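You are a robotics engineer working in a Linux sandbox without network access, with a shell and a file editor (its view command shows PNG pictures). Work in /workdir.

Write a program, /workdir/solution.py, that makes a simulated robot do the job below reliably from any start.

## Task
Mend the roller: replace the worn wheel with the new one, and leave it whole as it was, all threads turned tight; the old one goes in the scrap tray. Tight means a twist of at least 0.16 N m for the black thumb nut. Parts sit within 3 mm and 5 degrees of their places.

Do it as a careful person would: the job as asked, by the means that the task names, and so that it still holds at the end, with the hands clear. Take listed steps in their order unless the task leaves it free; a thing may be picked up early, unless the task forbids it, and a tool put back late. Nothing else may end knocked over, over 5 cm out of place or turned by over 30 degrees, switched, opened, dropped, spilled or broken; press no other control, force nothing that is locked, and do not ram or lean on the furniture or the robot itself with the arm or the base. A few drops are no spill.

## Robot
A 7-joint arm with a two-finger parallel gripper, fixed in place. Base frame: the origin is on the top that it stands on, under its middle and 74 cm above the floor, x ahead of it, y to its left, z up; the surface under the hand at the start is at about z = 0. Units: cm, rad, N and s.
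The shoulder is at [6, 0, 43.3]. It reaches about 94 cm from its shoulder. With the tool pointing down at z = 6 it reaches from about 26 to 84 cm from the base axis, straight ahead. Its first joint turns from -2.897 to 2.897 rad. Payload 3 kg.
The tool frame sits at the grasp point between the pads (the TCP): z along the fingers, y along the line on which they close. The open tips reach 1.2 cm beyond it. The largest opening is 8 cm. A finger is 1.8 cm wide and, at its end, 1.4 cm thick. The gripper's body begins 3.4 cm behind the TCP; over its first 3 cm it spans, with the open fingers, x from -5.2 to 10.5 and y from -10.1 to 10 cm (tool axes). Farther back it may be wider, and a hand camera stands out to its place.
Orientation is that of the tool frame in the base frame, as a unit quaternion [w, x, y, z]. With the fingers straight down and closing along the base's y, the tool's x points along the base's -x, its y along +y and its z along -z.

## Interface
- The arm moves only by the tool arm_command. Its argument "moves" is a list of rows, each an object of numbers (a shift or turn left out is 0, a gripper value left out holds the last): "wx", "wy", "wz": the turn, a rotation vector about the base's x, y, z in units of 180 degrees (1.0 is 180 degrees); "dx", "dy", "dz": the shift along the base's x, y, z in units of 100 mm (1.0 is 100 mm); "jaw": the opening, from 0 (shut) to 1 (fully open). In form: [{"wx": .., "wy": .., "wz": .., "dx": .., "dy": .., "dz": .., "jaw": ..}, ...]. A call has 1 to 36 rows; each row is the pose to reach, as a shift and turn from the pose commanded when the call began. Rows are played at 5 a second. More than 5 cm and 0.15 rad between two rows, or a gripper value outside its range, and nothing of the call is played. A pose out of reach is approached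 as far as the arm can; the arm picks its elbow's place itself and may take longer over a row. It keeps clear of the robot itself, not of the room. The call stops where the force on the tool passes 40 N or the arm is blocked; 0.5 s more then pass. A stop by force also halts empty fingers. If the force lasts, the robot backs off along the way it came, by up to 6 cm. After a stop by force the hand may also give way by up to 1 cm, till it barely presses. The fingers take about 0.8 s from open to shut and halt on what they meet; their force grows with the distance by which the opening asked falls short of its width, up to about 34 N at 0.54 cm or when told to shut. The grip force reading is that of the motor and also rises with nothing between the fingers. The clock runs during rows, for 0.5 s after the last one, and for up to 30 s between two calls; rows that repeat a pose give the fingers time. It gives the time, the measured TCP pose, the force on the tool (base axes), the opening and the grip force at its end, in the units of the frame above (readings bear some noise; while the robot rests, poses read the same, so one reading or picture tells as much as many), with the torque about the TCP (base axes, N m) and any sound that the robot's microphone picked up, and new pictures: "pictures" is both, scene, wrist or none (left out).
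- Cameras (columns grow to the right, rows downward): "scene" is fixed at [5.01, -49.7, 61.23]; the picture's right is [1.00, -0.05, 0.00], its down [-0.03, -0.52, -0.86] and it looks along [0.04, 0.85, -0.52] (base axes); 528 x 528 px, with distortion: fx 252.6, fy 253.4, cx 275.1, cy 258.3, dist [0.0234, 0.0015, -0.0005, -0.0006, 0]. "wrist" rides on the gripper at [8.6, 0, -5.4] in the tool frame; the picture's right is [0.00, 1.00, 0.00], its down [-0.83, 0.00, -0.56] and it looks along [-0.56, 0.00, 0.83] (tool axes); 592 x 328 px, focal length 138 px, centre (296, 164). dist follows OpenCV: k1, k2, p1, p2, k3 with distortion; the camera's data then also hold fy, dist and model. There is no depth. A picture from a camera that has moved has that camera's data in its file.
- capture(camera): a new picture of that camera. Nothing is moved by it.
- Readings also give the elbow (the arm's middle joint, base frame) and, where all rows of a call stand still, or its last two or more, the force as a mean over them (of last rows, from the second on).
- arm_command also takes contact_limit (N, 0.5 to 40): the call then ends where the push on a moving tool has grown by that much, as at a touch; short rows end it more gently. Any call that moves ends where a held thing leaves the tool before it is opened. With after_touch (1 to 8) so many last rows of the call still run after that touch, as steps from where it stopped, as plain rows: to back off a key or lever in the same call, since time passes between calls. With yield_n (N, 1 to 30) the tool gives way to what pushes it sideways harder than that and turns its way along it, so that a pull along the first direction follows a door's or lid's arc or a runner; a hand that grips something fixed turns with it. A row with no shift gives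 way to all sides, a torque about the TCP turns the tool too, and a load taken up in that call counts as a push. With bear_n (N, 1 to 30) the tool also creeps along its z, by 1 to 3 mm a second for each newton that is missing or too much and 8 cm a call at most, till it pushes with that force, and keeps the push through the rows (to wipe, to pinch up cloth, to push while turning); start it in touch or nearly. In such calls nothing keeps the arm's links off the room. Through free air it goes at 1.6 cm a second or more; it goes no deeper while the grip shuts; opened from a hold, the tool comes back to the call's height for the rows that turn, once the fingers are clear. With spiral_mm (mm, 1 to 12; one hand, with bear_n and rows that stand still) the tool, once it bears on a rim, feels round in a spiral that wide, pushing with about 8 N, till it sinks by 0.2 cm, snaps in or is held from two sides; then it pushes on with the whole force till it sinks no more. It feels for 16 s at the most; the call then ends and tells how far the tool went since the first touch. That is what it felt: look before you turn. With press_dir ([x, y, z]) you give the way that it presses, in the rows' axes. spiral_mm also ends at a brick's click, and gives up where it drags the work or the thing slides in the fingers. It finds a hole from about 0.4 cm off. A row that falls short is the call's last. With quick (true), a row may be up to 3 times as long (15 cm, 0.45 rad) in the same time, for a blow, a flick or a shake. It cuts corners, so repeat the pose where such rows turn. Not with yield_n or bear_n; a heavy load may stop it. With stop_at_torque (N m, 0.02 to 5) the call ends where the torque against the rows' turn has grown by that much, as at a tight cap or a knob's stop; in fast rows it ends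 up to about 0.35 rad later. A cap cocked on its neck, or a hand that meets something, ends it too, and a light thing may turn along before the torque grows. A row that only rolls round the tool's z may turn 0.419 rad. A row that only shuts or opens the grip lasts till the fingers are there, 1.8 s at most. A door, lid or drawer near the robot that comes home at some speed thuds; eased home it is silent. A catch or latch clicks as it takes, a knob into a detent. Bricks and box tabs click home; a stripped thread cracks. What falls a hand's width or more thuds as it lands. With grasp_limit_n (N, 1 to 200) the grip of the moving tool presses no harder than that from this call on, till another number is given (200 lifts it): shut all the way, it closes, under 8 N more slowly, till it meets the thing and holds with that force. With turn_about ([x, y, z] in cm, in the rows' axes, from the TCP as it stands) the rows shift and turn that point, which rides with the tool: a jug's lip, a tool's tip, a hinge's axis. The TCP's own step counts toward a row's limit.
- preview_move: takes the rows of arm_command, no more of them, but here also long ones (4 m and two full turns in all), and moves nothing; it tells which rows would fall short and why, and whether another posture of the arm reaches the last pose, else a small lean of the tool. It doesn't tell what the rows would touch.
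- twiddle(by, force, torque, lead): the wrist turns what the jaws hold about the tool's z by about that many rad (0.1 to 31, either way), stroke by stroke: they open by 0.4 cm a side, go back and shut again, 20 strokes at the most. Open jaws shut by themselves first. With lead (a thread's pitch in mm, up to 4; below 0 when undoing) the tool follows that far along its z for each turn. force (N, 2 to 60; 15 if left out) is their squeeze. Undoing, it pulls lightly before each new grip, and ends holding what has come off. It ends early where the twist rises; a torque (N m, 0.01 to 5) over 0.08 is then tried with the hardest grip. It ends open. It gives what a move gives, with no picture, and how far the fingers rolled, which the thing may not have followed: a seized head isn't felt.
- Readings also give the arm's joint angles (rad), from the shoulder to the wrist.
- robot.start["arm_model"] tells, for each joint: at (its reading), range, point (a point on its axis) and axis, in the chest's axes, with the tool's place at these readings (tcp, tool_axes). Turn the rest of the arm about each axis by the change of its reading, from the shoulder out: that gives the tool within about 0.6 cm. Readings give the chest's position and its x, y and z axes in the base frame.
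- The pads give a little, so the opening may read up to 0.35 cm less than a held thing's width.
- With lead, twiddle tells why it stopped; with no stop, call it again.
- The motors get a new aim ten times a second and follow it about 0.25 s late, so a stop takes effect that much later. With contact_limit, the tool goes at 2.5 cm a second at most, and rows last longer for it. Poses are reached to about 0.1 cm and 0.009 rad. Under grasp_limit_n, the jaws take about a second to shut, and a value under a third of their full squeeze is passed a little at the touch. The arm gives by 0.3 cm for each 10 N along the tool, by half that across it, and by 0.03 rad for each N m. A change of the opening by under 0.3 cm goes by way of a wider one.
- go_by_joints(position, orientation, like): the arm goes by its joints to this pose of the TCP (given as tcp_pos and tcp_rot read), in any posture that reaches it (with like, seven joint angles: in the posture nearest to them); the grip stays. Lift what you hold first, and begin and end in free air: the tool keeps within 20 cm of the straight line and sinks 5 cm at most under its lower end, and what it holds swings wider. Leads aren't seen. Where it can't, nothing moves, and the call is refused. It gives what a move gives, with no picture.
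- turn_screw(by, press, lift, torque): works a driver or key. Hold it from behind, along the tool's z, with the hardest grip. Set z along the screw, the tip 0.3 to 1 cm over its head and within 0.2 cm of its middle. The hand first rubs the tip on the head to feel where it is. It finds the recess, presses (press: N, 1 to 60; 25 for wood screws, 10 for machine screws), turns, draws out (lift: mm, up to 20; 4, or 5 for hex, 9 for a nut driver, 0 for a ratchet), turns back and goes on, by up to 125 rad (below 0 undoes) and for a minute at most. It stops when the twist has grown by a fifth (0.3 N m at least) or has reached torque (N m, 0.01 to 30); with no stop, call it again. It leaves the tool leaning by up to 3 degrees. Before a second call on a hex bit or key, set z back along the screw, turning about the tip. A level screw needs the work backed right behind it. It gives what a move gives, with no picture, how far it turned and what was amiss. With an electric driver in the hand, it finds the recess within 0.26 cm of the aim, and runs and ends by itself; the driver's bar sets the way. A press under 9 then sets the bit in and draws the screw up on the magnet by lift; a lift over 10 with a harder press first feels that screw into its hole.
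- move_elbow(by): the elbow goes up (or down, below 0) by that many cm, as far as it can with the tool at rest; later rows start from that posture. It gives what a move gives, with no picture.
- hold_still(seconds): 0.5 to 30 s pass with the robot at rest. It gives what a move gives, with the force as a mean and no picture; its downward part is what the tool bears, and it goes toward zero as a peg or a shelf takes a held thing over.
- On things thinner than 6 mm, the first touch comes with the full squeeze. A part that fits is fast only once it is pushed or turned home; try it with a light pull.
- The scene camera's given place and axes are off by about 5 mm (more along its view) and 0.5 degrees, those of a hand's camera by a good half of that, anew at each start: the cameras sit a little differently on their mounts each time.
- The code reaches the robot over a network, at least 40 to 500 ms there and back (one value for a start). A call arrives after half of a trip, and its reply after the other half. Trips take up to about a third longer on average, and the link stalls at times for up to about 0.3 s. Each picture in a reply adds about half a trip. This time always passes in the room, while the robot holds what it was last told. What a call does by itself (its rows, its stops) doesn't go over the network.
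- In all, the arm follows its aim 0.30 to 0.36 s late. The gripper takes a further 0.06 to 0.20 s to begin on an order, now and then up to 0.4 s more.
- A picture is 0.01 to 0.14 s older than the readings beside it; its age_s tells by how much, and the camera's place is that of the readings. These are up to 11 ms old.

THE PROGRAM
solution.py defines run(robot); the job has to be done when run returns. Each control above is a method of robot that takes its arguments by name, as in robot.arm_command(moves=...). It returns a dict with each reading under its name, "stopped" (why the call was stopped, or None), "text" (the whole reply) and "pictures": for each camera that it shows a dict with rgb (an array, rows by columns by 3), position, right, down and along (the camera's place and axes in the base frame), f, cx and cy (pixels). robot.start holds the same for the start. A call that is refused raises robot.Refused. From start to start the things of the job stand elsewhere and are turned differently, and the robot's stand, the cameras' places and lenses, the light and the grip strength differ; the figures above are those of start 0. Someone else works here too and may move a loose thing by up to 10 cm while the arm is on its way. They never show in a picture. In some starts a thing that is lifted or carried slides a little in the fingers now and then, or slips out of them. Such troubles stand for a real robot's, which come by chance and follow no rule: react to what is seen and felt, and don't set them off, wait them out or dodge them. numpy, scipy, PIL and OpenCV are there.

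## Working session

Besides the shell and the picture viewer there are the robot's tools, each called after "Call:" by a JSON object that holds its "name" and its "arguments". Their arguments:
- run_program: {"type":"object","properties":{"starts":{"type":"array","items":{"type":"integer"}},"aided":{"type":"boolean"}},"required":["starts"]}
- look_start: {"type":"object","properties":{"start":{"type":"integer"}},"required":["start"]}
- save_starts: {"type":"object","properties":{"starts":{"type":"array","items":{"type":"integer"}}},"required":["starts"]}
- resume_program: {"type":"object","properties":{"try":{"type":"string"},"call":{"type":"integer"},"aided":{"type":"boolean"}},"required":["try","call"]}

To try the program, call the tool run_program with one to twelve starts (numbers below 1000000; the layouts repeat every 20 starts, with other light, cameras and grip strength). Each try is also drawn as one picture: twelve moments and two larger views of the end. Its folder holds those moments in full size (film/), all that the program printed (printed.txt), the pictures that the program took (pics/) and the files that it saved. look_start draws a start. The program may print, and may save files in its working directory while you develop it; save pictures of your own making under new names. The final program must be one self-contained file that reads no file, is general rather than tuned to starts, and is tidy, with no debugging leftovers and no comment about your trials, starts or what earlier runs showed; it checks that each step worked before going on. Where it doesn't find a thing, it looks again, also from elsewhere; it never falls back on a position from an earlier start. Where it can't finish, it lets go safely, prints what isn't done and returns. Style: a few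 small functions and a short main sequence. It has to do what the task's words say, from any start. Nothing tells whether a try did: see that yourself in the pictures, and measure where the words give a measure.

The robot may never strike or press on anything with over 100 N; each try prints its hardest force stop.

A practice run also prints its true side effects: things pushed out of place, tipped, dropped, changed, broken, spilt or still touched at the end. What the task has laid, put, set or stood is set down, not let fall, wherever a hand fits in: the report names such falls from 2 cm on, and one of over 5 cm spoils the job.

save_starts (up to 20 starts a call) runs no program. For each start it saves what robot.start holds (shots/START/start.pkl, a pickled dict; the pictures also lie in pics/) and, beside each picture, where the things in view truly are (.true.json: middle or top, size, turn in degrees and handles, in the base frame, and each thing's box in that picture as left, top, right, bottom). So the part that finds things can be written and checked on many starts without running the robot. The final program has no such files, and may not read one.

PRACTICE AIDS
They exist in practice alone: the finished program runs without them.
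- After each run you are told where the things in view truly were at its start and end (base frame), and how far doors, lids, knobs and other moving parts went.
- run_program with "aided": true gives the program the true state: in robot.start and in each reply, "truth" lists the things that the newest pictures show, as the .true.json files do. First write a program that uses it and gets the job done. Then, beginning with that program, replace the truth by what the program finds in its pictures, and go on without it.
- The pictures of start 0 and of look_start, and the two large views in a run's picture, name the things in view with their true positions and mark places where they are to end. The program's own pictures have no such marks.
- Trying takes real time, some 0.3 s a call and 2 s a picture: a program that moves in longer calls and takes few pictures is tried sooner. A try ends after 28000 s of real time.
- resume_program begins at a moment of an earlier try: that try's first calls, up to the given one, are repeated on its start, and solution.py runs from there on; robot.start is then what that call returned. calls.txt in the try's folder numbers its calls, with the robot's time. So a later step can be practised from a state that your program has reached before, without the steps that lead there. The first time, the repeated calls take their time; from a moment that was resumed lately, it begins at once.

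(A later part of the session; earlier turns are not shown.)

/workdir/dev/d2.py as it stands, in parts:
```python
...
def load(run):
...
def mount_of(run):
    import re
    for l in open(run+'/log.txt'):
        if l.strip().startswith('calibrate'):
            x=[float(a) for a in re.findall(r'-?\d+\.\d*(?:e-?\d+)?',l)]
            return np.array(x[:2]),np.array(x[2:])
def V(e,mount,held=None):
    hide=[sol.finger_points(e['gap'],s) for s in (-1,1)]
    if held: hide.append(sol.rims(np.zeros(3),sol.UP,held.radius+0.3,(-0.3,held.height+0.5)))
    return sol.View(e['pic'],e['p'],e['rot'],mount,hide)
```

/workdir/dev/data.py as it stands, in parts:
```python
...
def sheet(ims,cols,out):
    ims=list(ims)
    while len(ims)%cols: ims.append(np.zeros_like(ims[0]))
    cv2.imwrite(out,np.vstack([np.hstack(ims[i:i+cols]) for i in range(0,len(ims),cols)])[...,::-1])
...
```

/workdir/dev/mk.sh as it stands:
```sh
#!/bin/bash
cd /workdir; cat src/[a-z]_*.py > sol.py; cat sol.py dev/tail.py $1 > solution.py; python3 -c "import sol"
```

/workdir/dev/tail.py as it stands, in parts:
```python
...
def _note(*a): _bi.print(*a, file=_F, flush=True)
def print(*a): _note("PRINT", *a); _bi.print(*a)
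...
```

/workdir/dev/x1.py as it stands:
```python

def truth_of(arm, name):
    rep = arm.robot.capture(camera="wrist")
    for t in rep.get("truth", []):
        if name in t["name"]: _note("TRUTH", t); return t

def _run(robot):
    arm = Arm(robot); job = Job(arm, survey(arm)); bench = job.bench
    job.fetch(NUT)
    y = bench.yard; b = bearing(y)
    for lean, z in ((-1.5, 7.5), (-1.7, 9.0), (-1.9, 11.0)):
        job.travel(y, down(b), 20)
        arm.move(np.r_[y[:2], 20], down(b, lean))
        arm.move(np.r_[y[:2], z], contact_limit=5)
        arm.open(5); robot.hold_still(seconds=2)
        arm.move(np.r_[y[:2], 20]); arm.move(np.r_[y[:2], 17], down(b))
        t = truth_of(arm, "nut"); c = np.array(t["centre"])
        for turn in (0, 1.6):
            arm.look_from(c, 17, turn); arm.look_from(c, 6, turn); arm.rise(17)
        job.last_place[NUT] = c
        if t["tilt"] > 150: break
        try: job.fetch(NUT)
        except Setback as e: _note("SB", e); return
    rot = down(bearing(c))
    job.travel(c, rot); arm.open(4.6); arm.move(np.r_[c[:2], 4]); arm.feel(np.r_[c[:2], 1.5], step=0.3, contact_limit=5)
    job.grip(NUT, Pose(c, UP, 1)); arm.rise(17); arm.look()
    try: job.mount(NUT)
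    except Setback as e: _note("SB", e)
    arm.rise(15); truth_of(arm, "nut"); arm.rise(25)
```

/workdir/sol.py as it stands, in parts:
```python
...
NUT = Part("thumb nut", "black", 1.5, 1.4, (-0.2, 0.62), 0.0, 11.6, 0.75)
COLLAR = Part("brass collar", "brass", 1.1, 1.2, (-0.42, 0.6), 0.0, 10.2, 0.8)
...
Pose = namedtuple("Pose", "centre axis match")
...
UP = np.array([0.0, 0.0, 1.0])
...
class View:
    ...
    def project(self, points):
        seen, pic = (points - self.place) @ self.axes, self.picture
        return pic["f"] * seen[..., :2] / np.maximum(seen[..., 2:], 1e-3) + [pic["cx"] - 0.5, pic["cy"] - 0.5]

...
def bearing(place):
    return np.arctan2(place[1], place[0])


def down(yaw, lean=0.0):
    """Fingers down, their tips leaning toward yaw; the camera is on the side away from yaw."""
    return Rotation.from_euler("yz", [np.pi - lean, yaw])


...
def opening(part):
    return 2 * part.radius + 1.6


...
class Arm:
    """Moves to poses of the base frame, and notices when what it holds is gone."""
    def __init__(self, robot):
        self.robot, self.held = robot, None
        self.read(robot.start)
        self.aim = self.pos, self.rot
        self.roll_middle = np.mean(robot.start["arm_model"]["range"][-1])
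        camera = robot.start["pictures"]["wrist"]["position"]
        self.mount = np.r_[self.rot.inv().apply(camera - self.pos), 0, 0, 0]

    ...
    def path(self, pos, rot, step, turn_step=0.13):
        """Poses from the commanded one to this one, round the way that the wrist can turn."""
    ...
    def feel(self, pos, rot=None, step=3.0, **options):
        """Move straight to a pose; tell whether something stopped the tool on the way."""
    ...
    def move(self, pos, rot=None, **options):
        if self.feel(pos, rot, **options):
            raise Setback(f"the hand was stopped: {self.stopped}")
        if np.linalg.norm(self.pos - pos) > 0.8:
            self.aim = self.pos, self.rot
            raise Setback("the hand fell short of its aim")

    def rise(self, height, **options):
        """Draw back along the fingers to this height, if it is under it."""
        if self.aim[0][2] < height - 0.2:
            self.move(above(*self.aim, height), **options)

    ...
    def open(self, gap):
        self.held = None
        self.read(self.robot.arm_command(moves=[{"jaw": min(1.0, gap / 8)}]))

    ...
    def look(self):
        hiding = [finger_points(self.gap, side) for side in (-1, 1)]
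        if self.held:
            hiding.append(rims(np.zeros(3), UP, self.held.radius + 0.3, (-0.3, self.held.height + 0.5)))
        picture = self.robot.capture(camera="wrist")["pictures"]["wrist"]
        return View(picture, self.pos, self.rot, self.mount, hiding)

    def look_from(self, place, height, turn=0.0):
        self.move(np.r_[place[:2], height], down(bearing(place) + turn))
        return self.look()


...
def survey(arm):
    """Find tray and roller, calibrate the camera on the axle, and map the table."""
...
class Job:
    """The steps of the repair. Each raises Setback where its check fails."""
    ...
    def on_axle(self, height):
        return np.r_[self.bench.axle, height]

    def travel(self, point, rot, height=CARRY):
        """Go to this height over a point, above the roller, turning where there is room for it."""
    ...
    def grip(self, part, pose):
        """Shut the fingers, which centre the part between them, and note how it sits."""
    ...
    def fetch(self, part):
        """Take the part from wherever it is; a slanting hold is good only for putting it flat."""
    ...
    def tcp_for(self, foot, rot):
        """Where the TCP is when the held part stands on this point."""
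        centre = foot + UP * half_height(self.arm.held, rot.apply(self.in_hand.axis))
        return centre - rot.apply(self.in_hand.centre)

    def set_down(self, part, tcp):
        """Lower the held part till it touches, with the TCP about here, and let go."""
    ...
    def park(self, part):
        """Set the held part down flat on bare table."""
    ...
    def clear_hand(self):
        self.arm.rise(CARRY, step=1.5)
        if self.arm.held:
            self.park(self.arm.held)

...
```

```bash
cd /workdir && python3 - <<'EOF'
import sys; sys.path.insert(0,'dev')
from d2 import *
for r in ('runs/014_start2','runs/014_start3'):
    E,L=load(r)
    for l in L[-2:]: print(l[2]['text'][:520].replace('\n',' | '),'\n')
print(L[0][2]['arm_model'])
EOF
```

```text
clock: 251.2 | tcp_pos: [51.78, 39.28, 19.98] | tcp_rot: [-0.43, -0.285, 0.845, -0.142] | wrist_force: [-0.8, 0.4, 1.1] | ft_torque: [0.0, 0.0, 0.0] | finger_gap: 2.88 | grip_force: 20.7 | joint angles: [0.63, 1.344, 0.195, 0.525, -0.112, 2.217, 0.099] | elbow: [31.18, 20.62, 42.49] | out of reach, approached as far as the arm can: row 8 (row 8: the arm is stretched; short by 0.0 cm and 0.07 rad) | joints allow a turn about the tool's z of: [2.094, -3.84] | chest position: [0.01, 0.01, 43.29] | chest axes: [[1.0, 0.0, 0.0], [0.0, 1.0, 0.0 

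clock: 253.2 | tcp_pos: [51.68, 39.07, 16.71] | tcp_rot: [-0.43, -0.285, 0.845, -0.142] | wrist_force: [-0.3, 0.3, -0.1] | ft_torque: [0.02, -0.01, -0.02] | finger_gap: 2.88 | grip_force: 20.5 | joint angles: [0.644, 1.436, 0.176, 0.44, -0.105, 2.21, 0.086] | elbow: [30.83, 20.53, 39.66] | out of reach, approached as far as the arm can: row 2 (row 2: the arm is stretched; short by 1.7 cm and 0.0 rad) | joints allow a turn about the tool's z of: [2.094, -3.84] | chest position: [0.01, 0.01, 43.29] | chest axes: [[1.0, 0.0, 0.0], [0.0, 1.0, 

clock: 253.1 | tcp_pos: [43.98, 44.75, 19.97] | tcp_rot: [-0.452, -0.338, 0.804, -0.187] | wrist_force: [1.0, -0.1, -0.5] | ft_torque: [-0.03, 0.01, 0.04] | finger_gap: 2.79 | grip_force: 27.3 | joint angles: [0.757, 1.358, 0.276, 0.539, -0.157, 2.279, 0.136] | elbow: [28.21, 24.1, 42.06] | out of reach, approached as far as the arm can: row 9 (row 9: the arm is stretched; short by 0.1 cm and 0.105 rad) | joints allow a turn about the tool's z of: [2.094, -3.84] | chest position: [0.01, 0.01, 43.3] | chest axes: [[1.0, 0.0, 0.0], [0.0, 1. 

clock: 255.4 | tcp_pos: [43.82, 44.59, 16.7] | tcp_rot: [-0.451, -0.338, 0.804, -0.187] | wrist_force: [-0.5, -0.3, 0.4] | ft_torque: [-0.01, 0.0, -0.02] | finger_gap: 2.79 | grip_force: 27.1 | joint angles: [0.813, 1.433, 0.112, 0.466, -0.033, 2.262, 0.087] | elbow: [27.49, 23.99, 39.58] | out of reach, approached as far as the arm can: row 2 (row 2: the arm is stretched; short by 1.7 cm and 0.0 rad) | joints allow a turn about the tool's z of: [2.094, -3.84] | chest position: [0.01, 0.01, 43.3] | chest axes: [[1.0, 0.0, 0.0], [0.0, 1.0, 

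{'at': [0.38816, -0.12357, 0.0459, 2.56214, 0.00873, 0.70302, 0.42708], 'range': [[-2.86234, 2.86234], [-1.72788, 1.72788], [-2.86234, 2.86234], [0.10472, 3.03687], [-2.86234, 2.86234], [-0.57596, 3.12414], [-3.64774, 2.07694]], 'point': [[6.0, 0.0, 0.0], [6.0, 0.0, 0.0], [2.4, -1.47, 31.36], [9.82, 1.97, 32.38], [38.11, 14.93, 8.41], [38.11, 14.93, 8.41], [46.12, 18.57, -2.29]], 'axis': [[0.0, 0.0, 1.0], [-0.3785, 0.9256, 0.0], [-0.1141, -0.0466, 0.9924], [-0.4203, 0.9074, -0.0057], [0.5883, 0.2677, -0.763], [-0.4142, 0.9102, 0.0], [-0.0001, 0.0, -1.0]], 'slides': [False, False, False, False, False, False, False], 'tcp': [46.12, 18.57, -12.29], 'tool_axes': [[-1.0, 0.0, 0.0001], [0.0, 1.0, 0.0], [-0.0001, 0.0, -1.0]]}
```

```bash
cd /workdir && sed -i 's/y = bench.yard; b = bearing(y)/b = bearing(bench.yard) + 0.1; y = np.r_[44 * np.cos(b), 44 * np.sin(b), 0]/' dev/x1.py && dev/mk.sh dev/x1.py
```

```text
(no output)
```

Call:
{"name": "resume_program", "arguments": {"try": "runs/014_start2", "call": 0, "aided": true}}

```text
refused: call: 1 to 35 in that try
```

Call:
{"name": "run_program", "arguments": {"starts": [2,3], "aided": true}}

```text
start 2: the program ran to its end; ended at 648 s after 73 calls; force stops 0; side effects: none; picture: runs/015_start2/film.png
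truly, at the start (base frame, cm): new wheel middle [70.7, 36.3, 2.1], turned 7.0 degrees; brass collar middle [64.2, 24.9, 10.2], turned -135.0 degrees; black thumb nut middle [64.2, 24.9, 11.6], turned -135.0 degrees; worn wheel middle [64.2, 24.9, 8.3], turned -135.0 degrees; scrap tray top [57.1, 10.7, 0.4], turned -135.0 degrees
truly, at the end (base frame, cm): new wheel middle [70.7, 36.3, 2.1], turned 7.0 degrees; brass collar middle [64.2, 24.9, 10.2], turned -136.0 degrees; black thumb nut middle [64.2, 24.9, 11.5], turned -146.0 degrees; worn wheel middle [64.2, 24.9, 8.3], turned -136.0 degrees; scrap tray top [57.1, 10.7, 0.4], turned -135.0 degrees; roller leaflet middle [78.7, 6.3, 13.3], turned -135.0 degrees; scrap tray middle [57.1, 10.7, 1.5], turned -135.0 degrees; roller parts board middle [75.2, 34.8, 1.0], turned -152.0 degrees; brass terminal block middle [36.6, 10.7, 0.5], turned -132.0 degrees; bypass diode middle [41.6, 1.6, 1.5], turned -135.0 degrees; brass terminal block middle [33.1, 7.2, 0.5], turned -137.0 degrees; bypass diode middle [38.4, -1.6, 1.5], turned 45.0 degrees; white breather vent middle [42.1, -5.4, 1.5], turned -135.0 degrees; diode board middle [40.2, -3.4, 0.6], turned -135.0 degrees

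start 3: the program crashed; ended at 342 s after 76 calls; force stops 0; side effects: none; picture: runs/015_start3/film.png
truly, at the start (base frame, cm): new wheel middle [67.6, 44.2, 2.1], turned -46.0 degrees; brass collar middle [53.6, 28.4, 10.2], turned -135.0 degrees; black thumb nut middle [53.6, 28.4, 11.6], turned -135.0 degrees; worn wheel middle [53.6, 28.4, 8.3], turned -135.0 degrees; scrap tray top [46.5, 14.3, 0.4], turned -135.0 degrees; scrap tray middle [46.5, 14.3, 1.5], turned -135.0 degrees; bypass diode middle [31.0, 5.2, 1.5], turned -135.0 degrees; roller leaflet middle [74.5, 13.7, 13.3], turned -134.0 degrees; brass terminal block middle [26.0, 14.3, 0.5], turned -132.0 degrees; bypass diode middle [27.8, 1.9, 1.5], turned 45.0 degrees; white breather vent middle [31.5, -1.8, 1.5], turned -135.0 degrees; diode board middle [29.6, 0.1, 0.6], turned -135.0 degrees; roller parts board middle [65.2, 41.1, 1.0], turned -106.0 degrees
truly, at the end (base frame, cm): brass collar middle [53.6, 28.4, 10.2], turned -135.0 degrees; black thumb nut middle [18.5, 22.6, 0.7], turned -144.0 degrees; worn wheel middle [53.6, 28.4, 8.3], turned -135.0 degrees; scrap tray top [46.5, 14.3, 0.4], turned -135.0 degrees; brass terminal block middle [26.0, 14.3, 0.5], turned -132.0 degrees; brass terminal block middle [22.5, 10.7, 0.5], turned -137.0 degrees; brass terminal block middle [19.0, 7.2, 0.5], turned -135.0 degrees; bypass diode middle [31.0, 5.2, 1.5], turned -135.0 degrees; bypass diode middle [27.8, 1.9, 1.5], turned 45.0 degrees; diode board middle [29.6, 0.1, 0.6], turned -135.0 degrees; white breather vent middle [31.5, -1.8, 1.5], turned -135.0 degrees; scrap tray middle [46.5, 14.3, 1.5], turned -135.0 degrees
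Traceback (most recent call last):
  File "solution.py", line 935, in run
    try: _run(_Spy(robot))
         ~~~~^^^^^^^^^^^^^
  File "solution.py", line 956, in _run
    arm.look_from(c, 17, turn); arm.look_from(c, 6, turn); arm.rise(17)
    ~~~~~~~~~~~~~^^^^^^^^^^^^^
  File "solution.py", line 532, in look_from
    self.move(np.r_[place[:2], height], down(bearing(place) + turn))
    ~~~~~~~~~^^^^^^^^^^^^^^^^^^^^^^^^^^^^^^^^^^^^^^^^^^^^^^^^^^^^^^^
  File "solution.py", line 499, in move
    raise Setback("the hand fell short of its aim")
<run_path>.Setback: the hand fell short of its aim
```

```bash
cd /workdir && for s in 2 3; do sed 's/persist><lambda>>//' runs/015_start$s/log.txt | cut -c1-220 | grep -E "TRUTH|SB|work|fit |mount|open" | tail -32; done;  python3 - <<'EOF'
import sys; sys.path.insert(0,'dev')
from d2 import *
ims=[]
for r in ('runs/015_start2','runs/015_start3'):
    E,L=load(r); ax,m=mount_of(r)
    for n,e in E.items():
        t=[t for t in L[n][2].get('truth',[]) if 'thumb' in t['name']]
        if n>30 and t and 'truth_of' not in e['where']:
            v=V(e,m); u=np.int32(v.project(np.array(t[0]['centre'])))
            im=cv2.copyMakeBorder(e['pic']['rgb'],40,40,40,40,0)[u[1]+10:u[1]+70,u[0]+10:u[0]+70]
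            im=cv2.resize(np.uint8(np.clip((im/255)**0.5*330,0,255)),None,fx=5,fy=5,interpolation=cv2.INTER_CUBIC)
            cv2.putText(im,f"{r[-1]} {n} tilt {t[0]['tilt']}",(5,20),0,0.6,(255,0,0),2); ims.append(im)
sheet(ims,5,'v/a.png')
EOF
```

```text
22 fetch>take_off>open 1 41.9 [64.17, 24.79, 16.99] gap 5.23 F [0.8, -0.7, 0.4]  
25 fetch>take_off>unscrew>work twiddle 110.0 [64.2, 24.84, 12.67] gap 4.46 F [0.1, -0.3, 0.1] -13.282 
26 fetch>take_off>unscrew>work twiddle 173.2 [64.22, 24.86, 12.85] gap 4.38 F [-0.5, 0.3, 0.0] -12.566 
27 fetch>take_off>unscrew>work twiddle 235.4 [64.15, 24.89, 13.58] gap 2.77 F [-0.3, -0.7, 0.5] -12.566 it has come off its thread and is still held
36 open 1 261.8 [32.22, 29.9, 7.51] gap 4.96 F [-1.2, 0.5, 0.1]  
TRUTH {'name': 'black thumb nut', 'centre': [34.8, 32.4, 0.7], 'size': [3.0, 2.8, 1.4], 'yaw': -171.0, 'tilt': 180, 'foot_top_z': [0.0, 1.4]}
53 open 1 290.8 [34.76, 32.4, 16.97] gap 4.61 F [0.9, -0.2, 0.5]  
59 mount>slide_on>travel 5 301.9 [34.79, 32.37, 16.96] gap 2.76 F [0.1, -0.2, -0.6]  
60 mount>slide_on>travel 13 305.2 [64.19, 24.87, 17.03] gap 2.76 F [0.4, -0.1, 0.1]  
61 mount>slide_on 5 307.0 [64.29, 24.89, 14.54] gap 2.76 F [-0.4, -0.3, 0.2]  
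62 mount>slide_on 13 309.1 [64.29, 24.89, 13.54] gap 2.76 F [-0.2, -0.6, -0.8]  stopped in row 7: the force on the tool changed by as much a
63 mount>slide_on>work 3 317.0 [64.17, 24.83, 12.36] gap 2.76 F [-0.1, 1.7, 1.2]  stopped in row 3: it sank and bears again, or is held from t
64 mount>slide_on>open 1 318.4 [64.17, 24.84, 12.35] gap 4.59 F [-0.7, 0.8, 0.4]  
65 mount>tighten 4 319.9 [64.17, 24.83, 13.05] gap 4.59 F [-0.2, 1.1, 0.9]  
66 mount>tighten>work twiddle 386.5 [64.19, 24.87, 12.85] gap 4.27 F [-0.6, 0.1, -0.8] 17.977 
67 mount>tighten>work twiddle 451.6 [64.12, 24.91, 12.86] gap 4.27 F [0.2, 0.2, -0.9] 15.708 
68 mount>tighten>work twiddle 515.7 [64.23, 24.85, 12.86] gap 4.27 F [0.8, 0.2, 0.1] 15.708 
69 mount>tighten>work twiddle 580.5 [64.21, 24.9, 12.87] gap 4.27 F [0.2, 0.4, 0.3] 15.708 
70 mount>tighten>work twiddle 644.4 [64.24, 24.85, 12.87] gap 4.27 F [0.3, -0.2, -0.3] 15.708 
SB the nut does not take on its thread
TRUTH {'name': 'black thumb nut', 'centre': [64.2, 24.9, 11.5], 'size': [3.0, 2.8, 1.4], 'yaw': -146.0, 'tilt': 179, 'foot_top_z': [10.8, 12.3]}
23 fetch>take_off>open 1 43.9 [53.56, 28.45, 16.99] gap 5.2 F [-0.1, 0.3, -0.9]  
26 fetch>take_off>unscrew>work twiddle 121.9 [53.6, 28.43, 12.68] gap 4.48 F [1.0, -0.3, -0.5] -16.581 
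27 fetch>take_off>unscrew>work twiddle 186.7 [53.61, 28.41, 12.94] gap 4.3 F [-0.5, 0.7, 0.3] -12.566 
28 fetch>take_off>unscrew>work twiddle 234.7 [53.58, 28.46, 13.72] gap 2.76 F [-0.7, -0.1, 0.5] -9.425 it has come off its thread and is still held
37 open 1 261.3 [27.55, 34.34, 7.51] gap 4.94 F [0.5, -1.4, -0.1]  
TRUTH {'name': 'black thumb nut', 'centre': [29.8, 38.1, 1.4], 'size': [3.0, 2.8, 1.4], 'yaw': 141.0, 'tilt': 90, 'foot_top_z': [-0.4, 3.2]}
    fit thumb nut 1 [29.66 37.85  1.49] tilt 39 match 0.87
    fit thumb nut 2 [29.65 37.84  1.5 ] tilt 40 match 0.87
60 fetch>pick_up>open 1 297.6 [29.64, 37.87, 16.98] gap 4.56 F [0.2, -0.1, -0.5]  
    fit thumb nut 2 [29.59 37.74  1.66] tilt 7 match 0.71
71 open 1 327.9 [27.52, 34.37, 9.03] gap 4.96 F [0.1, -0.6, -0.6]  
TRUTH {'name': 'black thumb nut', 'centre': [18.5, 22.6, 0.7], 'size': [3.0, 2.8, 1.4], 'yaw': -144.0, 'tilt': 180, 'foot_top_z': [0.0, 1.4]}
```

View /workdir/v/a.png

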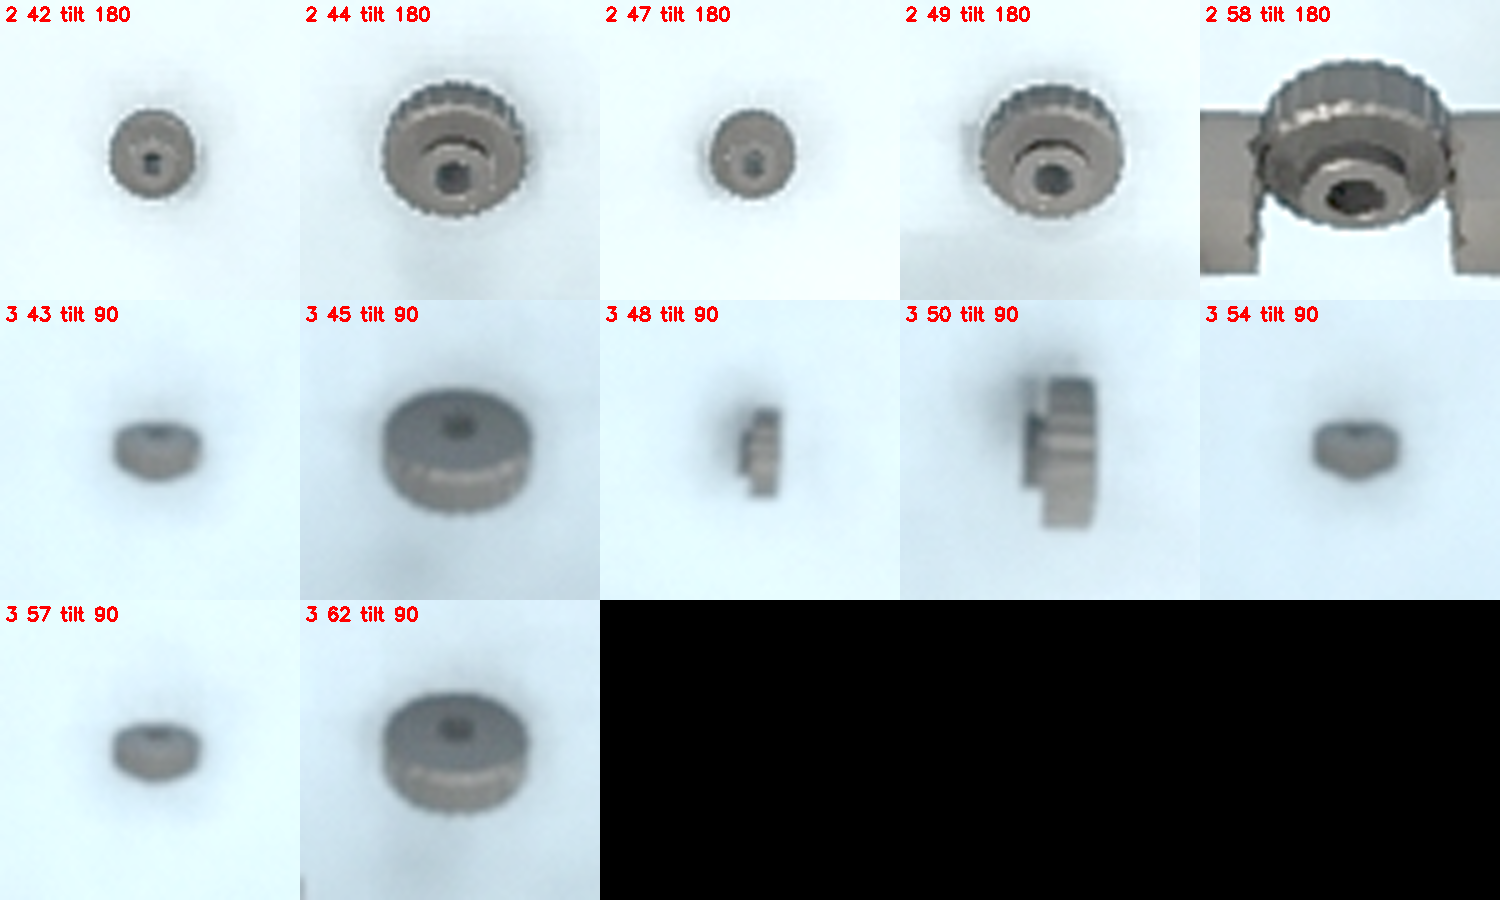

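```bash
cd /workdir && cat > dev/x2.py <<'EOF'

def _run(robot):
    arm = Arm(robot); arm.rise(32)
    b = 0.85; y = np.r_[44 * np.cos(b), 44 * np.sin(b), 0]
    arm.move(np.r_[y[:2], 32], down(b)); arm.move(np.r_[y[:2], 17]); arm.open(3)
    for yaw, lean in ((0, 0.0), (0, 0.3), (0, 0.45), (0, 0.6), (0, -0.7), (0, -0.9), (0, -1.1), (0, -1.3), (0, -1.5), (0, -1.7), (1.57, -1.3)):
        try:
            if yaw: arm.move(np.r_[y[:2], 17], down(b)); arm.move(np.r_[y[:2], 17], down(b + yaw))
            arm.move(np.r_[y[:2], 14], down(b + yaw, lean))
            arm.feel(np.r_[y[:2], 0.3], step=0.3, contact_limit=2)
            _note("TOUCH", yaw, lean, arm.pos, arm.reply["ft_torque"], arm.reply["wrist_force"], np.array(arm.reply["joint angles"]))
            if lean < -1.2: robot.capture(camera="scene")
            arm.move(np.r_[y[:2], 14])
        except Setback as e: _note("SB", e)
    arm.move(np.r_[y[:2], 20], down(b + yaw))
EOF
dev/mk.sh dev/x2.py
```

```text
(no output)
```

Call:
{"name": "run_program", "arguments": {"starts": [2], "aided": true}}

```text
start 2: the program ran to its end; ended at 145 s after 53 calls; force stops 0; side effects: none; picture: runs/016_start2/film.png
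truly, at the start (base frame, cm): new wheel middle [70.7, 36.3, 2.1], turned 7.0 degrees; brass collar middle [64.2, 24.9, 10.2], turned -135.0 degrees; black thumb nut middle [64.2, 24.9, 11.6], turned -135.0 degrees; worn wheel middle [64.2, 24.9, 8.3], turned -135.0 degrees; scrap tray top [57.1, 10.7, 0.4], turned -135.0 degrees
truly, at the end (base frame, cm): scrap tray top [57.1, 10.7, 0.4], turned -135.0 degrees; brass terminal block middle [36.6, 10.7, 0.5], turned -132.0 degrees; brass terminal block middle [33.1, 7.2, 0.5], turned -137.0 degrees; brass terminal block middle [29.6, 3.7, 0.5], turned -135.0 degrees; brass terminal block middle [26.0, 0.1, 0.5], turned -131.0 degrees; bypass diode middle [41.6, 1.6, 1.5], turned -135.0 degrees; bypass diode middle [38.4, -1.6, 1.5], turned 45.0 degrees; scrap tray middle [57.1, 10.7, 1.5], turned -135.0 degrees; bypass diode middle [35.1, -4.9, 1.5], turned -135.0 degrees; diode board middle [40.2, -3.4, 0.6], turned -135.0 degrees; white breather vent middle [42.1, -5.4, 1.5], turned -135.0 degrees
```

```bash
cd /workdir && grep -E "TOUCH|SB" runs/016_start2/log.txt; ls runs/016_start2/pics; python3 - <<'EOF'
import sys; sys.path.insert(0,'dev')
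from d2 import *
E,L=load('runs/016_start2')
sheet([cv2.resize(e['pic']['rgb'][130:380,250:528],None,fx=2.5,fy=2.5,interpolation=cv2.INTER_CUBIC) for e in E.values()],2,'v/a.png')
EOF
```

```text
TOUCH 0 0.0 [29.05 33.09  1.24] [-0.01, -0.02, 0.02] [-0.6, 0.3, 1.4] [ 0.96  0.74  0.02  2.5   0.11 -0.1   0.02]
TOUCH 0 0.3 [29.07 33.06  2.62] [-0.01, 0.0, -0.01] [0.3, 0.1, -0.1] [ 1.    0.81  0.    2.61  0.09 -0.58  0.08]
SB the hand fell short of its aim
TOUCH 0 0.45 [29.14 33.3  13.21] [0.02, -0.03, -0.02] [-0.1, 0.9, -0.8] [ 1.18  0.48 -0.16  2.82  0.03 -0.58  0.17]
SB the hand fell short of its aim
SB the hand fell short of its aim
TOUCH 0 -0.7 [29.02 33.03  1.51] [-0.02, -0.01, -0.01] [0.4, 0.3, 1.1] [ 0.83  0.85  0.1   2.04 -0.03  0.95  0.1 ]
TOUCH 0 -0.9 [29.02 33.06  1.46] [0.0, -0.04, 0.01] [-0.3, 0.7, 1.3] [ 0.81  0.96  0.12  1.85 -0.04  1.23  0.1 ]
TOUCH 0 -1.1 [29.02 33.09  2.58] [-0.01, -0.02, -0.01] [0.0, 0.5, -0.2] [ 0.8   1.06  0.13  1.67 -0.04  1.51  0.11]
TOUCH 0 -1.3 [29.01 33.01  3.77] [0.0, -0.04, -0.01] [-0.4, 0.5, 0.3] [ 0.8   1.18  0.14  1.48 -0.03  1.78  0.12]
TOUCH 0 -1.5 [29.03 33.03  4.86] [0.05, -0.07, -0.01] [0.4, -0.2, -0.5] [ 0.81  1.33  0.14  1.26 -0.02  2.06  0.13]
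TOUCH 0 -1.7 [29.01 33.13  7.19] [0.0, -0.04, 0.02] [0.2, 1.3, 0.2] [ 0.81  1.44  0.15  1.07 -0.    2.32  0.15]
TOUCH 1.57 -1.3 [29.07 33.05  3.79] [0.0, 0.02, -0.04] [0.7, 0.3, 1.6] [ 1.23  0.97  0.12  2.01 -1.1   1.46 -0.1 ]
000_scene.json
000_scene.png
000_wrist.json
000_wrist.png
048_scene.json
048_scene.png
054_scene.json
054_scene.png
060_scene.json
060_scene.png
069_scene.json
069_scene.png
```

View /workdir/v/a.png

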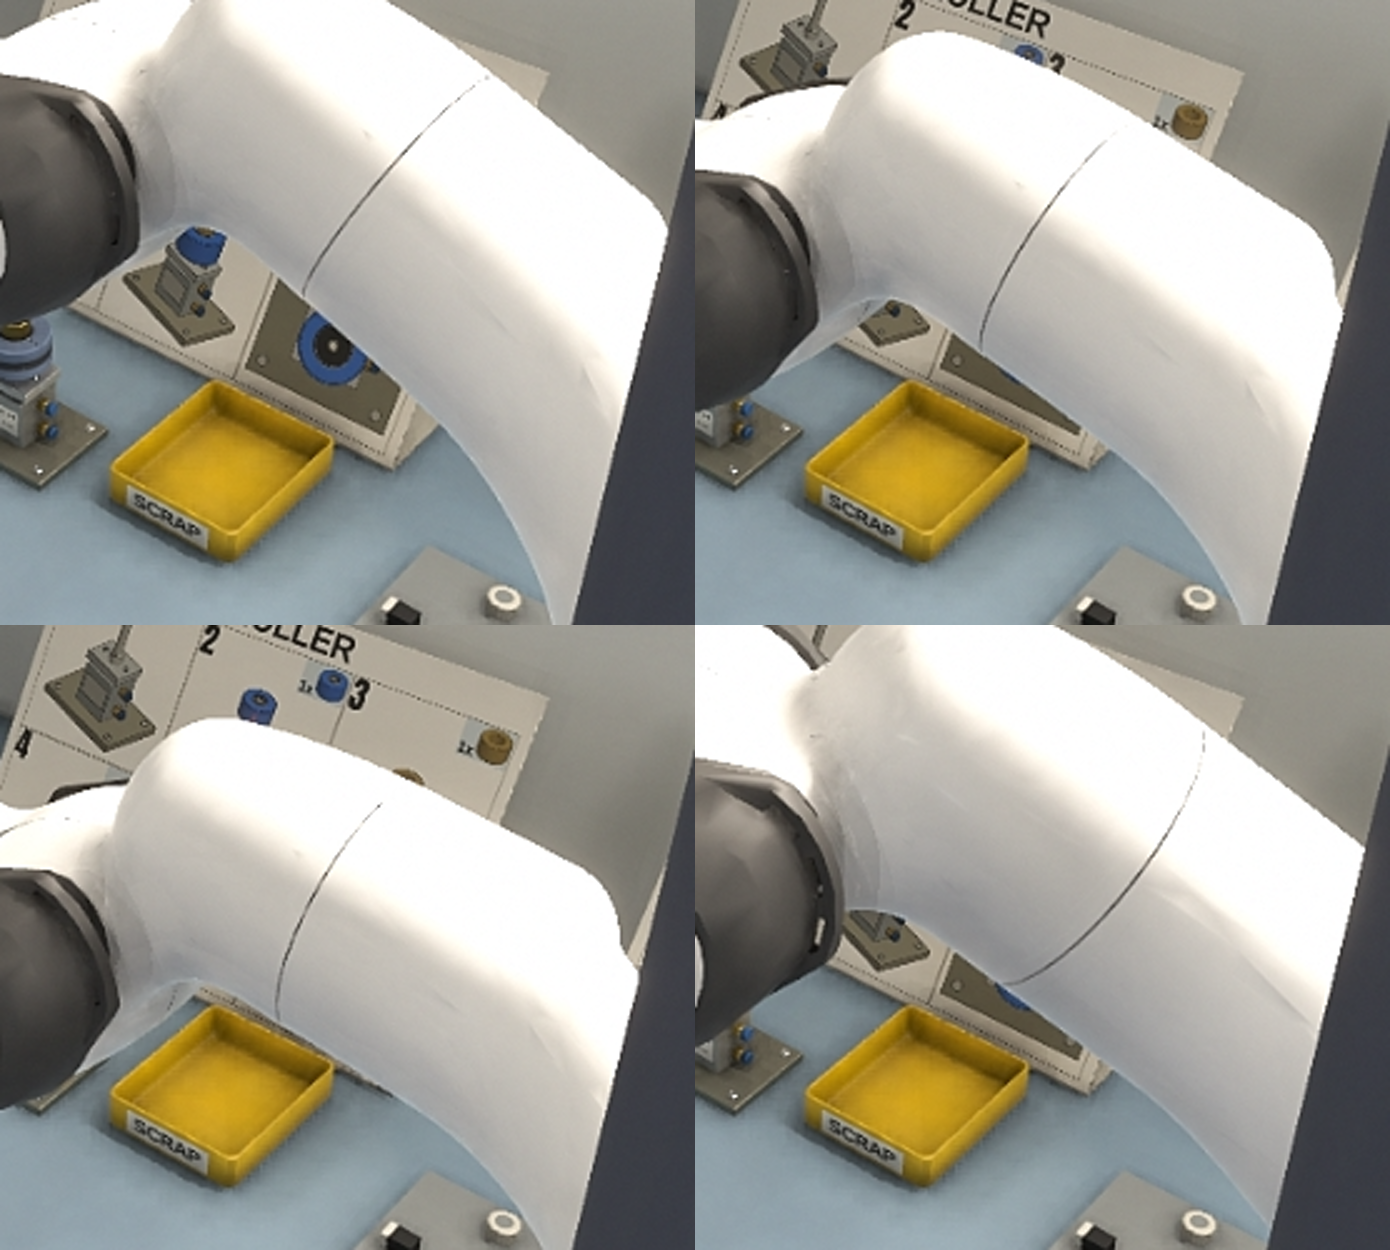

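```bash
cd /workdir && cat > dev/x3.py <<'EOF'

def truth_of(arm, name):
    rep = arm.robot.capture(camera="wrist")
    for t in rep.get("truth", []):
        if name in t["name"] and ("centre" in t or "top" in t): _note("TRUTH", t); return t

def views_of(arm, c):
    for turn in (0, 1.57, 3.1, -1.57):
        arm.look_from(c, 17, turn)
    arm.move(np.r_[c[:2], 17], down(bearing(c)))

def regrab(job, part, c, rot):
    arm = job.arm
    job.travel(c, rot); arm.open(opening(part)); arm.move(np.r_[c[:2], c[2] + 5]); arm.look()
    arm.feel(np.r_[c[:2], c[2] + 0.9], step=0.3, contact_limit=5)
    job.grip(part, Pose(c, UP, 1)); arm.rise(17)

def _run(robot):
    arm = Arm(robot); job = Job(arm, survey(arm)); bench = job.bench
    job.fetch(NUT)
    y = bench.yard; b = bearing(y)
    job.park(NUT); c = job.last_place[NUT]; arm.rise(17); views_of(arm, c)
    for turn in (0, 1.57, 3.1): arm.look_from(c, 8, turn)
    job.clear_hand(); job.fetch(COLLAR); job.travel(job.on_axle(0), job.upright, 24)
    t = truth_of(arm, "scrap tray"); yaw = np.radians(t["yaw"]); tc = np.array(t.get("top", t.get("centre")))
    ex, ey = np.array([np.cos(yaw), np.sin(yaw), 0]), np.array([-np.sin(yaw), np.cos(yaw), 0])
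    if ey @ (job.on_axle(0) - tc) < 0: ey = -ey
    if ex @ tc > 0: ex = -ex
    out = np.arctan2(-ex[1], -ex[0])
    for off, z in ((ex * 2.0, 0.4), (ex * 3.9 + ey * 1, 0.4), (ex * 6.75 + ey * 2, 0.0)):
        foot = np.r_[(tc + off)[:2], z]; rot = down(out)
        job.travel(job.tcp_for(foot, rot), rot); job.set_down(COLLAR, job.tcp_for(foot, rot)); arm.rise(17)
        c = np.array(truth_of(arm, "collar")["centre"])
        arm.move(np.r_[c[:2], 26]); arm.look()
        arm.move(np.r_[c[:2], 17]); views_of(arm, c)
        regrab(job, COLLAR, c, rot)
    p = np.r_[44 * np.cos(b + 0.2), 44 * np.sin(b + 0.2), 0]
    job.travel(p, down(b + 0.2)); arm.move(np.r_[p[:2], 17], down(b + 0.2, -1.1)); arm.feel(np.r_[p[:2], 1], step=0.3, contact_limit=2)
    arm.open(4); arm.move(np.r_[p[:2], 17]); arm.move(np.r_[p[:2], 17], down(b + 0.2))
    c = np.array(truth_of(arm, "collar")["centre"]); views_of(arm, c)
EOF
dev/mk.sh dev/x3.py
```

```text
(no output)
```

Call:
{"name": "run_program", "arguments": {"starts": [12,3], "aided": true}}

```text
start 12: the program crashed; ended at 323 s after 66 calls; force stops 0; side effects: none; picture: runs/017_start12/film.png
truly, at the start (base frame, cm): new wheel middle [20.8, 68.3, 2.1], turned -3.0 degrees; black thumb nut middle [32.8, 53.0, 11.6], turned -90.0 degrees; worn wheel middle [32.8, 53.0, 8.3], turned -90.0 degrees; scrap tray top [37.8, 38.0, 0.4], turned -90.0 degrees; scrap tray middle [37.8, 38.0, 1.5], turned -90.0 degrees; roller parts board middle [19.5, 66.5, 1.0], turned -59.0 degrees; brass terminal block middle [23.3, 23.5, 0.5], turned -87.0 degrees; brass terminal block middle [23.3, 18.5, 0.5], turned -92.0 degrees; bypass diode middle [33.3, 20.6, 1.5], turned -90.0 degrees; roller leaflet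 middle [56.2, 45.1, 13.3], turned -89.0 degrees; bypass diode middle [33.3, 16.0, 1.5], turned 90.0 degrees; brass terminal block middle [23.3, 13.5, 0.5], turned -90.0 degrees
truly, at the end (base frame, cm): new wheel middle [20.8, 68.3, 2.1], turned -3.0 degrees; brass collar middle [32.8, 53.0, 10.2], turned -85.0 degrees; black thumb nut middle [16.6, 43.6, 0.7], turned 106.0 degrees; worn wheel middle [32.8, 53.0, 8.3], turned -90.0 degrees; scrap tray top [37.8, 38.0, 0.4], turned -90.0 degrees; scrap tray middle [37.8, 38.0, 1.5], turned -90.0 degrees; roller parts board middle [19.5, 66.5, 1.0], turned -59.0 degrees; roller leaflet middle [56.2, 45.1, 13.3], turned -89.0 degrees; brass terminal block middle [23.3, 23.5, 0.5], turned -87.0 degrees; brass terminal block middle [23.3, 18.5, 0.5], turned -92.0 degrees; bypass diode middle [33.3, 16.0, 1.5], turned 90.0 degrees; diode board middle [35.8, 16.0, 0.6], turned -90.0 degrees; brass terminal block middle [23.3, 13.5, 0.5], turned -90.0 degrees; bypass diode middle [33.3, 11.4, 1.5], turned -90.0 degrees
Traceback (most recent call last):
  File "solution.py", line 935, in run
    try: _run(_Spy(robot))
         ~~~~^^^^^^^^^^^^^
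  File "solution.py", line 961, in _run
    job.clear_hand(); job.fetch(COLLAR); job.travel(job.on_axle(0), job.upright, 24)
                      ~~~~~~~~~^^^^^^^^
  File "solution.py", line 730, in fetch
    return self.take_off(part, part.seat)
           ~~~~~~~~~~~~~^^^^^^^^^^^^^^^^^
  File "solution.py", line 725, in take_off
    arm.move(self.on_axle(TIP + part.height / 2 + part.grip + 1), step=0.5, contact_limit=20)
    ~~~~~~~~^^^^^^^^^^^^^^^^^^^^^^^^^^^^^^^^^^^^^^^^^^^^^^^^^^^^^^^^^^^^^^^^^^^^^^^^^^^^^^^^^
  File "solution.py", line 495, in move
    if self.feel(pos, rot, **options):
       ~~~~~~~~~^^^^^^^^^^^^^^^^^^^^^
  File "solution.py", line 489, in feel
    self.check_hold()
    ~~~~~~~~~~~~~~~^^
  File "solution.py", line 453, in check_hold
    raise Slip(f"the {part.name} left the fingers")
<run_path>.Slip: the brass collar left the fingers

start 3: the program crashed; ended at 456 s after 126 calls; force stops 0; side effects: none; picture: runs/017_start3/film.png
truly, at the start (base frame, cm): new wheel middle [67.6, 44.2, 2.1], turned -46.0 degrees; brass collar middle [53.6, 28.4, 10.2], turned -135.0 degrees; black thumb nut middle [53.6, 28.4, 11.6], turned -135.0 degrees; worn wheel middle [53.6, 28.4, 8.3], turned -135.0 degrees; scrap tray top [46.5, 14.3, 0.4], turned -135.0 degrees; scrap tray middle [46.5, 14.3, 1.5], turned -135.0 degrees; bypass diode middle [31.0, 5.2, 1.5], turned -135.0 degrees; roller leaflet middle [74.5, 13.7, 13.3], turned -134.0 degrees; brass terminal block middle [26.0, 14.3, 0.5], turned -132.0 degrees; bypass diode middle [27.8, 1.9, 1.5], turned 45.0 degrees; white breather vent middle [31.5, -1.8, 1.5], turned -135.0 degrees; diode board middle [29.6, 0.1, 0.6], turned -135.0 degrees; roller parts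 board middle [65.2, 41.1, 1.0], turned -106.0 degrees
truly, at the end (base frame, cm): new wheel middle [67.6, 44.2, 2.1], turned -46.0 degrees; brass collar middle [46.9, 15.7, 1.0], turned -115.0 degrees; black thumb nut middle [44.0, 44.9, 0.7], turned 46.0 degrees; worn wheel middle [53.6, 28.4, 8.3], turned -135.0 degrees; scrap tray top [46.6, 14.3, 0.4], turned -135.0 degrees; scrap tray middle [46.6, 14.3, 1.5], turned -135.0 degrees; bypass diode middle [31.0, 5.2, 1.5], turned -135.0 degrees; brass terminal block middle [26.0, 14.3, 0.5], turned -132.0 degrees; diode board middle [29.6, 0.1, 0.6], turned -135.0 degrees; roller leaflet middle [74.5, 13.7, 13.3], turned -134.0 degrees; roller parts board middle [65.2, 41.1, 1.0], turned -106.0 degrees
Traceback (most recent call last):
  File "solution.py", line 935, in run
    try: _run(_Spy(robot))
         ~~~~^^^^^^^^^^^^^
  File "solution.py", line 973, in _run
    regrab(job, COLLAR, c, rot)
    ~~~~~~^^^^^^^^^^^^^^^^^^^^^
  File "solution.py", line 953, in regrab
    job.grip(part, Pose(c, UP, 1)); arm.rise(17)
    ~~~~~~~~^^^^^^^^^^^^^^^^^^^^^^
  File "solution.py", line 672, in grip
    self.arm.close_on(part)
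    ~~~~~~~~~~~~~~~~~^^^^^^
  File "solution.py", line 521, in close_on
    raise Setback(f"the fingers missed the {part.name}")
<run_path>.Setback: the fingers missed the brass collar
```

```bash
cd /workdir && grep -hE "TRUTH|SB|Setback" runs/017_*/log.txt | cut -c1-150; python3 - <<'EOF'
import sys; sys.path.insert(0,'dev')
from d2 import *
ims=[]
for r in ('runs/017_start12','runs/017_start3'):
    E,L=load(r); ax,m=mount_of(r)
    for n,e in E.items():
        t=[t for t in L[n][2].get('truth',[]) if 'collar' in t['name']]
        if t and t[0]['centre'][2]<2 and 'truth_of' not in e['where']:
            v=V(e,m); u=np.int32(v.project(np.array(t[0]['centre'])))
            im=cv2.copyMakeBorder(e['pic']['rgb'],40,40,40,40,0)[u[1]:u[1]+80,u[0]:u[0]+80]
            im=cv2.resize(im,None,fx=3,fy=3,interpolation=cv2.INTER_CUBIC)
            cv2.putText(im,f"{r[-1]} {n} tilt {t[0]['tilt']}",(5,20),0,0.6,(255,0,0),2); ims.append(im)
sheet(ims,6,'v/a.png')
EOF
```

```text
TRUTH {'name': 'scrap tray', 'top': [46.5, 14.3, 0.4], 'size': [10.2, 12.2], 'yaw': -135.0}
TRUTH {'name': 'brass collar', 'centre': [45.1, 12.9, 1.0], 'size': [2.2, 2.1, 1.2], 'yaw': -118.0, 'tilt': 0, 'foot_top_z': [0.4, 1.6]}
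TRUTH {'name': 'brass collar', 'centre': [43.0, 12.2, 1.0], 'size': [2.2, 2.1, 1.2], 'yaw': -118.0, 'tilt': 0, 'foot_top_z': [0.4, 1.6]}
    raise Setback(f"the fingers missed the {part.name}")
<run_path>.Setback: the fingers missed the brass collar
```

View /workdir/v/a.png

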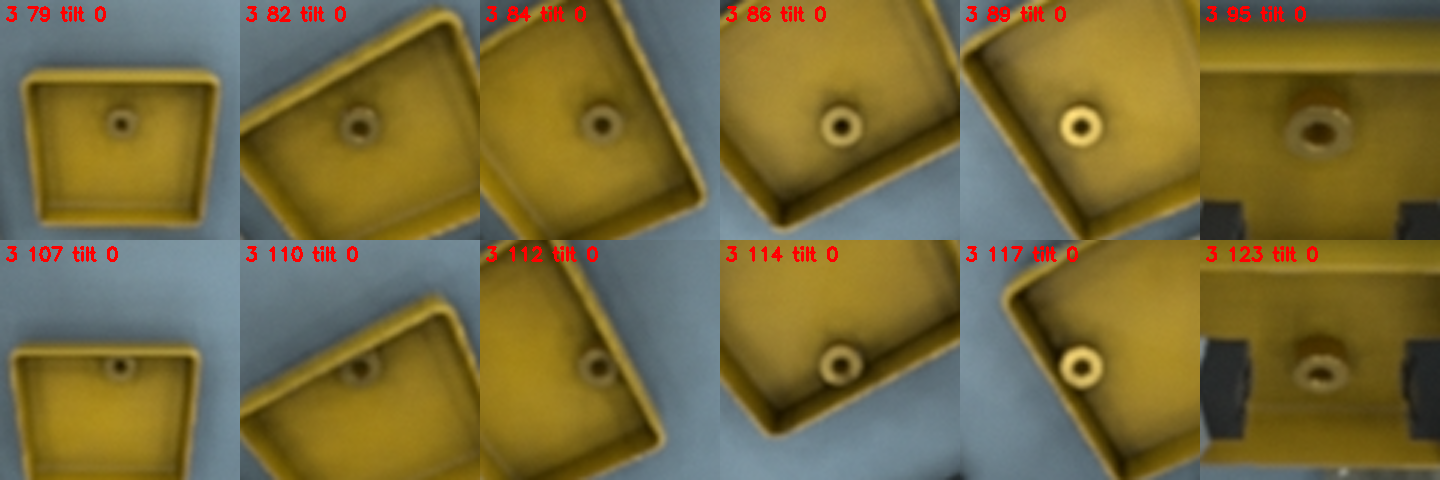

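```bash
cd /workdir && cat > dev/t10.py <<'EOF'
import sys; sys.path.insert(0,'dev')
from d2 import *
def feats(rgb):
    rows, cols = rgb.shape[:2]
    rgb = np.float32(rgb) + 4
    shade = rgb / np.median(rgb[int(0.9 * rows):, cols // 4:3 * cols // 4].reshape(-1, 3), 0)
    level=np.log(shade); blue=level[...,2]-level[...,0]
    return level,blue
cases=[('runs/017_start3',n,c) for n,c in ((79,(45.1,12.9,1)),(82,(45.1,12.9,1)),(86,(45.1,12.9,1)),(89,(45.1,12.9,1)),(95,(45.1,12.9,1)),(114,(43,12.2,1)),(112,(43,12.2,1)))]+[('runs/013_start12',n,(33.6,42.3,.6)) for n in (52,56,72)]
C={}; rows=[[],[],[],[]]
for r,n,c in cases:
    if r not in C: C[r]=load(r)[0],mount_of(r)[1]
    E,m=C[r]; v=V(E[n],m); u=np.int32(v.project(np.array(c)))
    level,blue=feats(v.picture['rgb'])
    b8=np.uint8(np.clip((blue+2.5)*80,0,255)); med=cv2.medianBlur(b8,41)/80-2.5
    def crop(im): return cv2.resize(cv2.copyMakeBorder(im,60,60,60,60,0)[u[1]+15:u[1]+105,u[0]+15:u[0]+105],None,fx=2,fy=2,interpolation=cv2.INTER_NEAREST)
    g=lambda x: np.uint8(np.clip(x,0,1)*255)[...,None].repeat(3,2)
    rows[0].append(crop(v.picture['rgb'])); rows[1].append(crop(g((blue+2)/2.5))); rows[2].append(crop(g(0.5+(blue-med)/0.8))); rows[3].append(crop(g(v.maps['brass'])))
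sheet(sum(rows,[]),len(cases),'v/a.png')
EOF
python3 dev/t10.py
```

```text
(no output)
```

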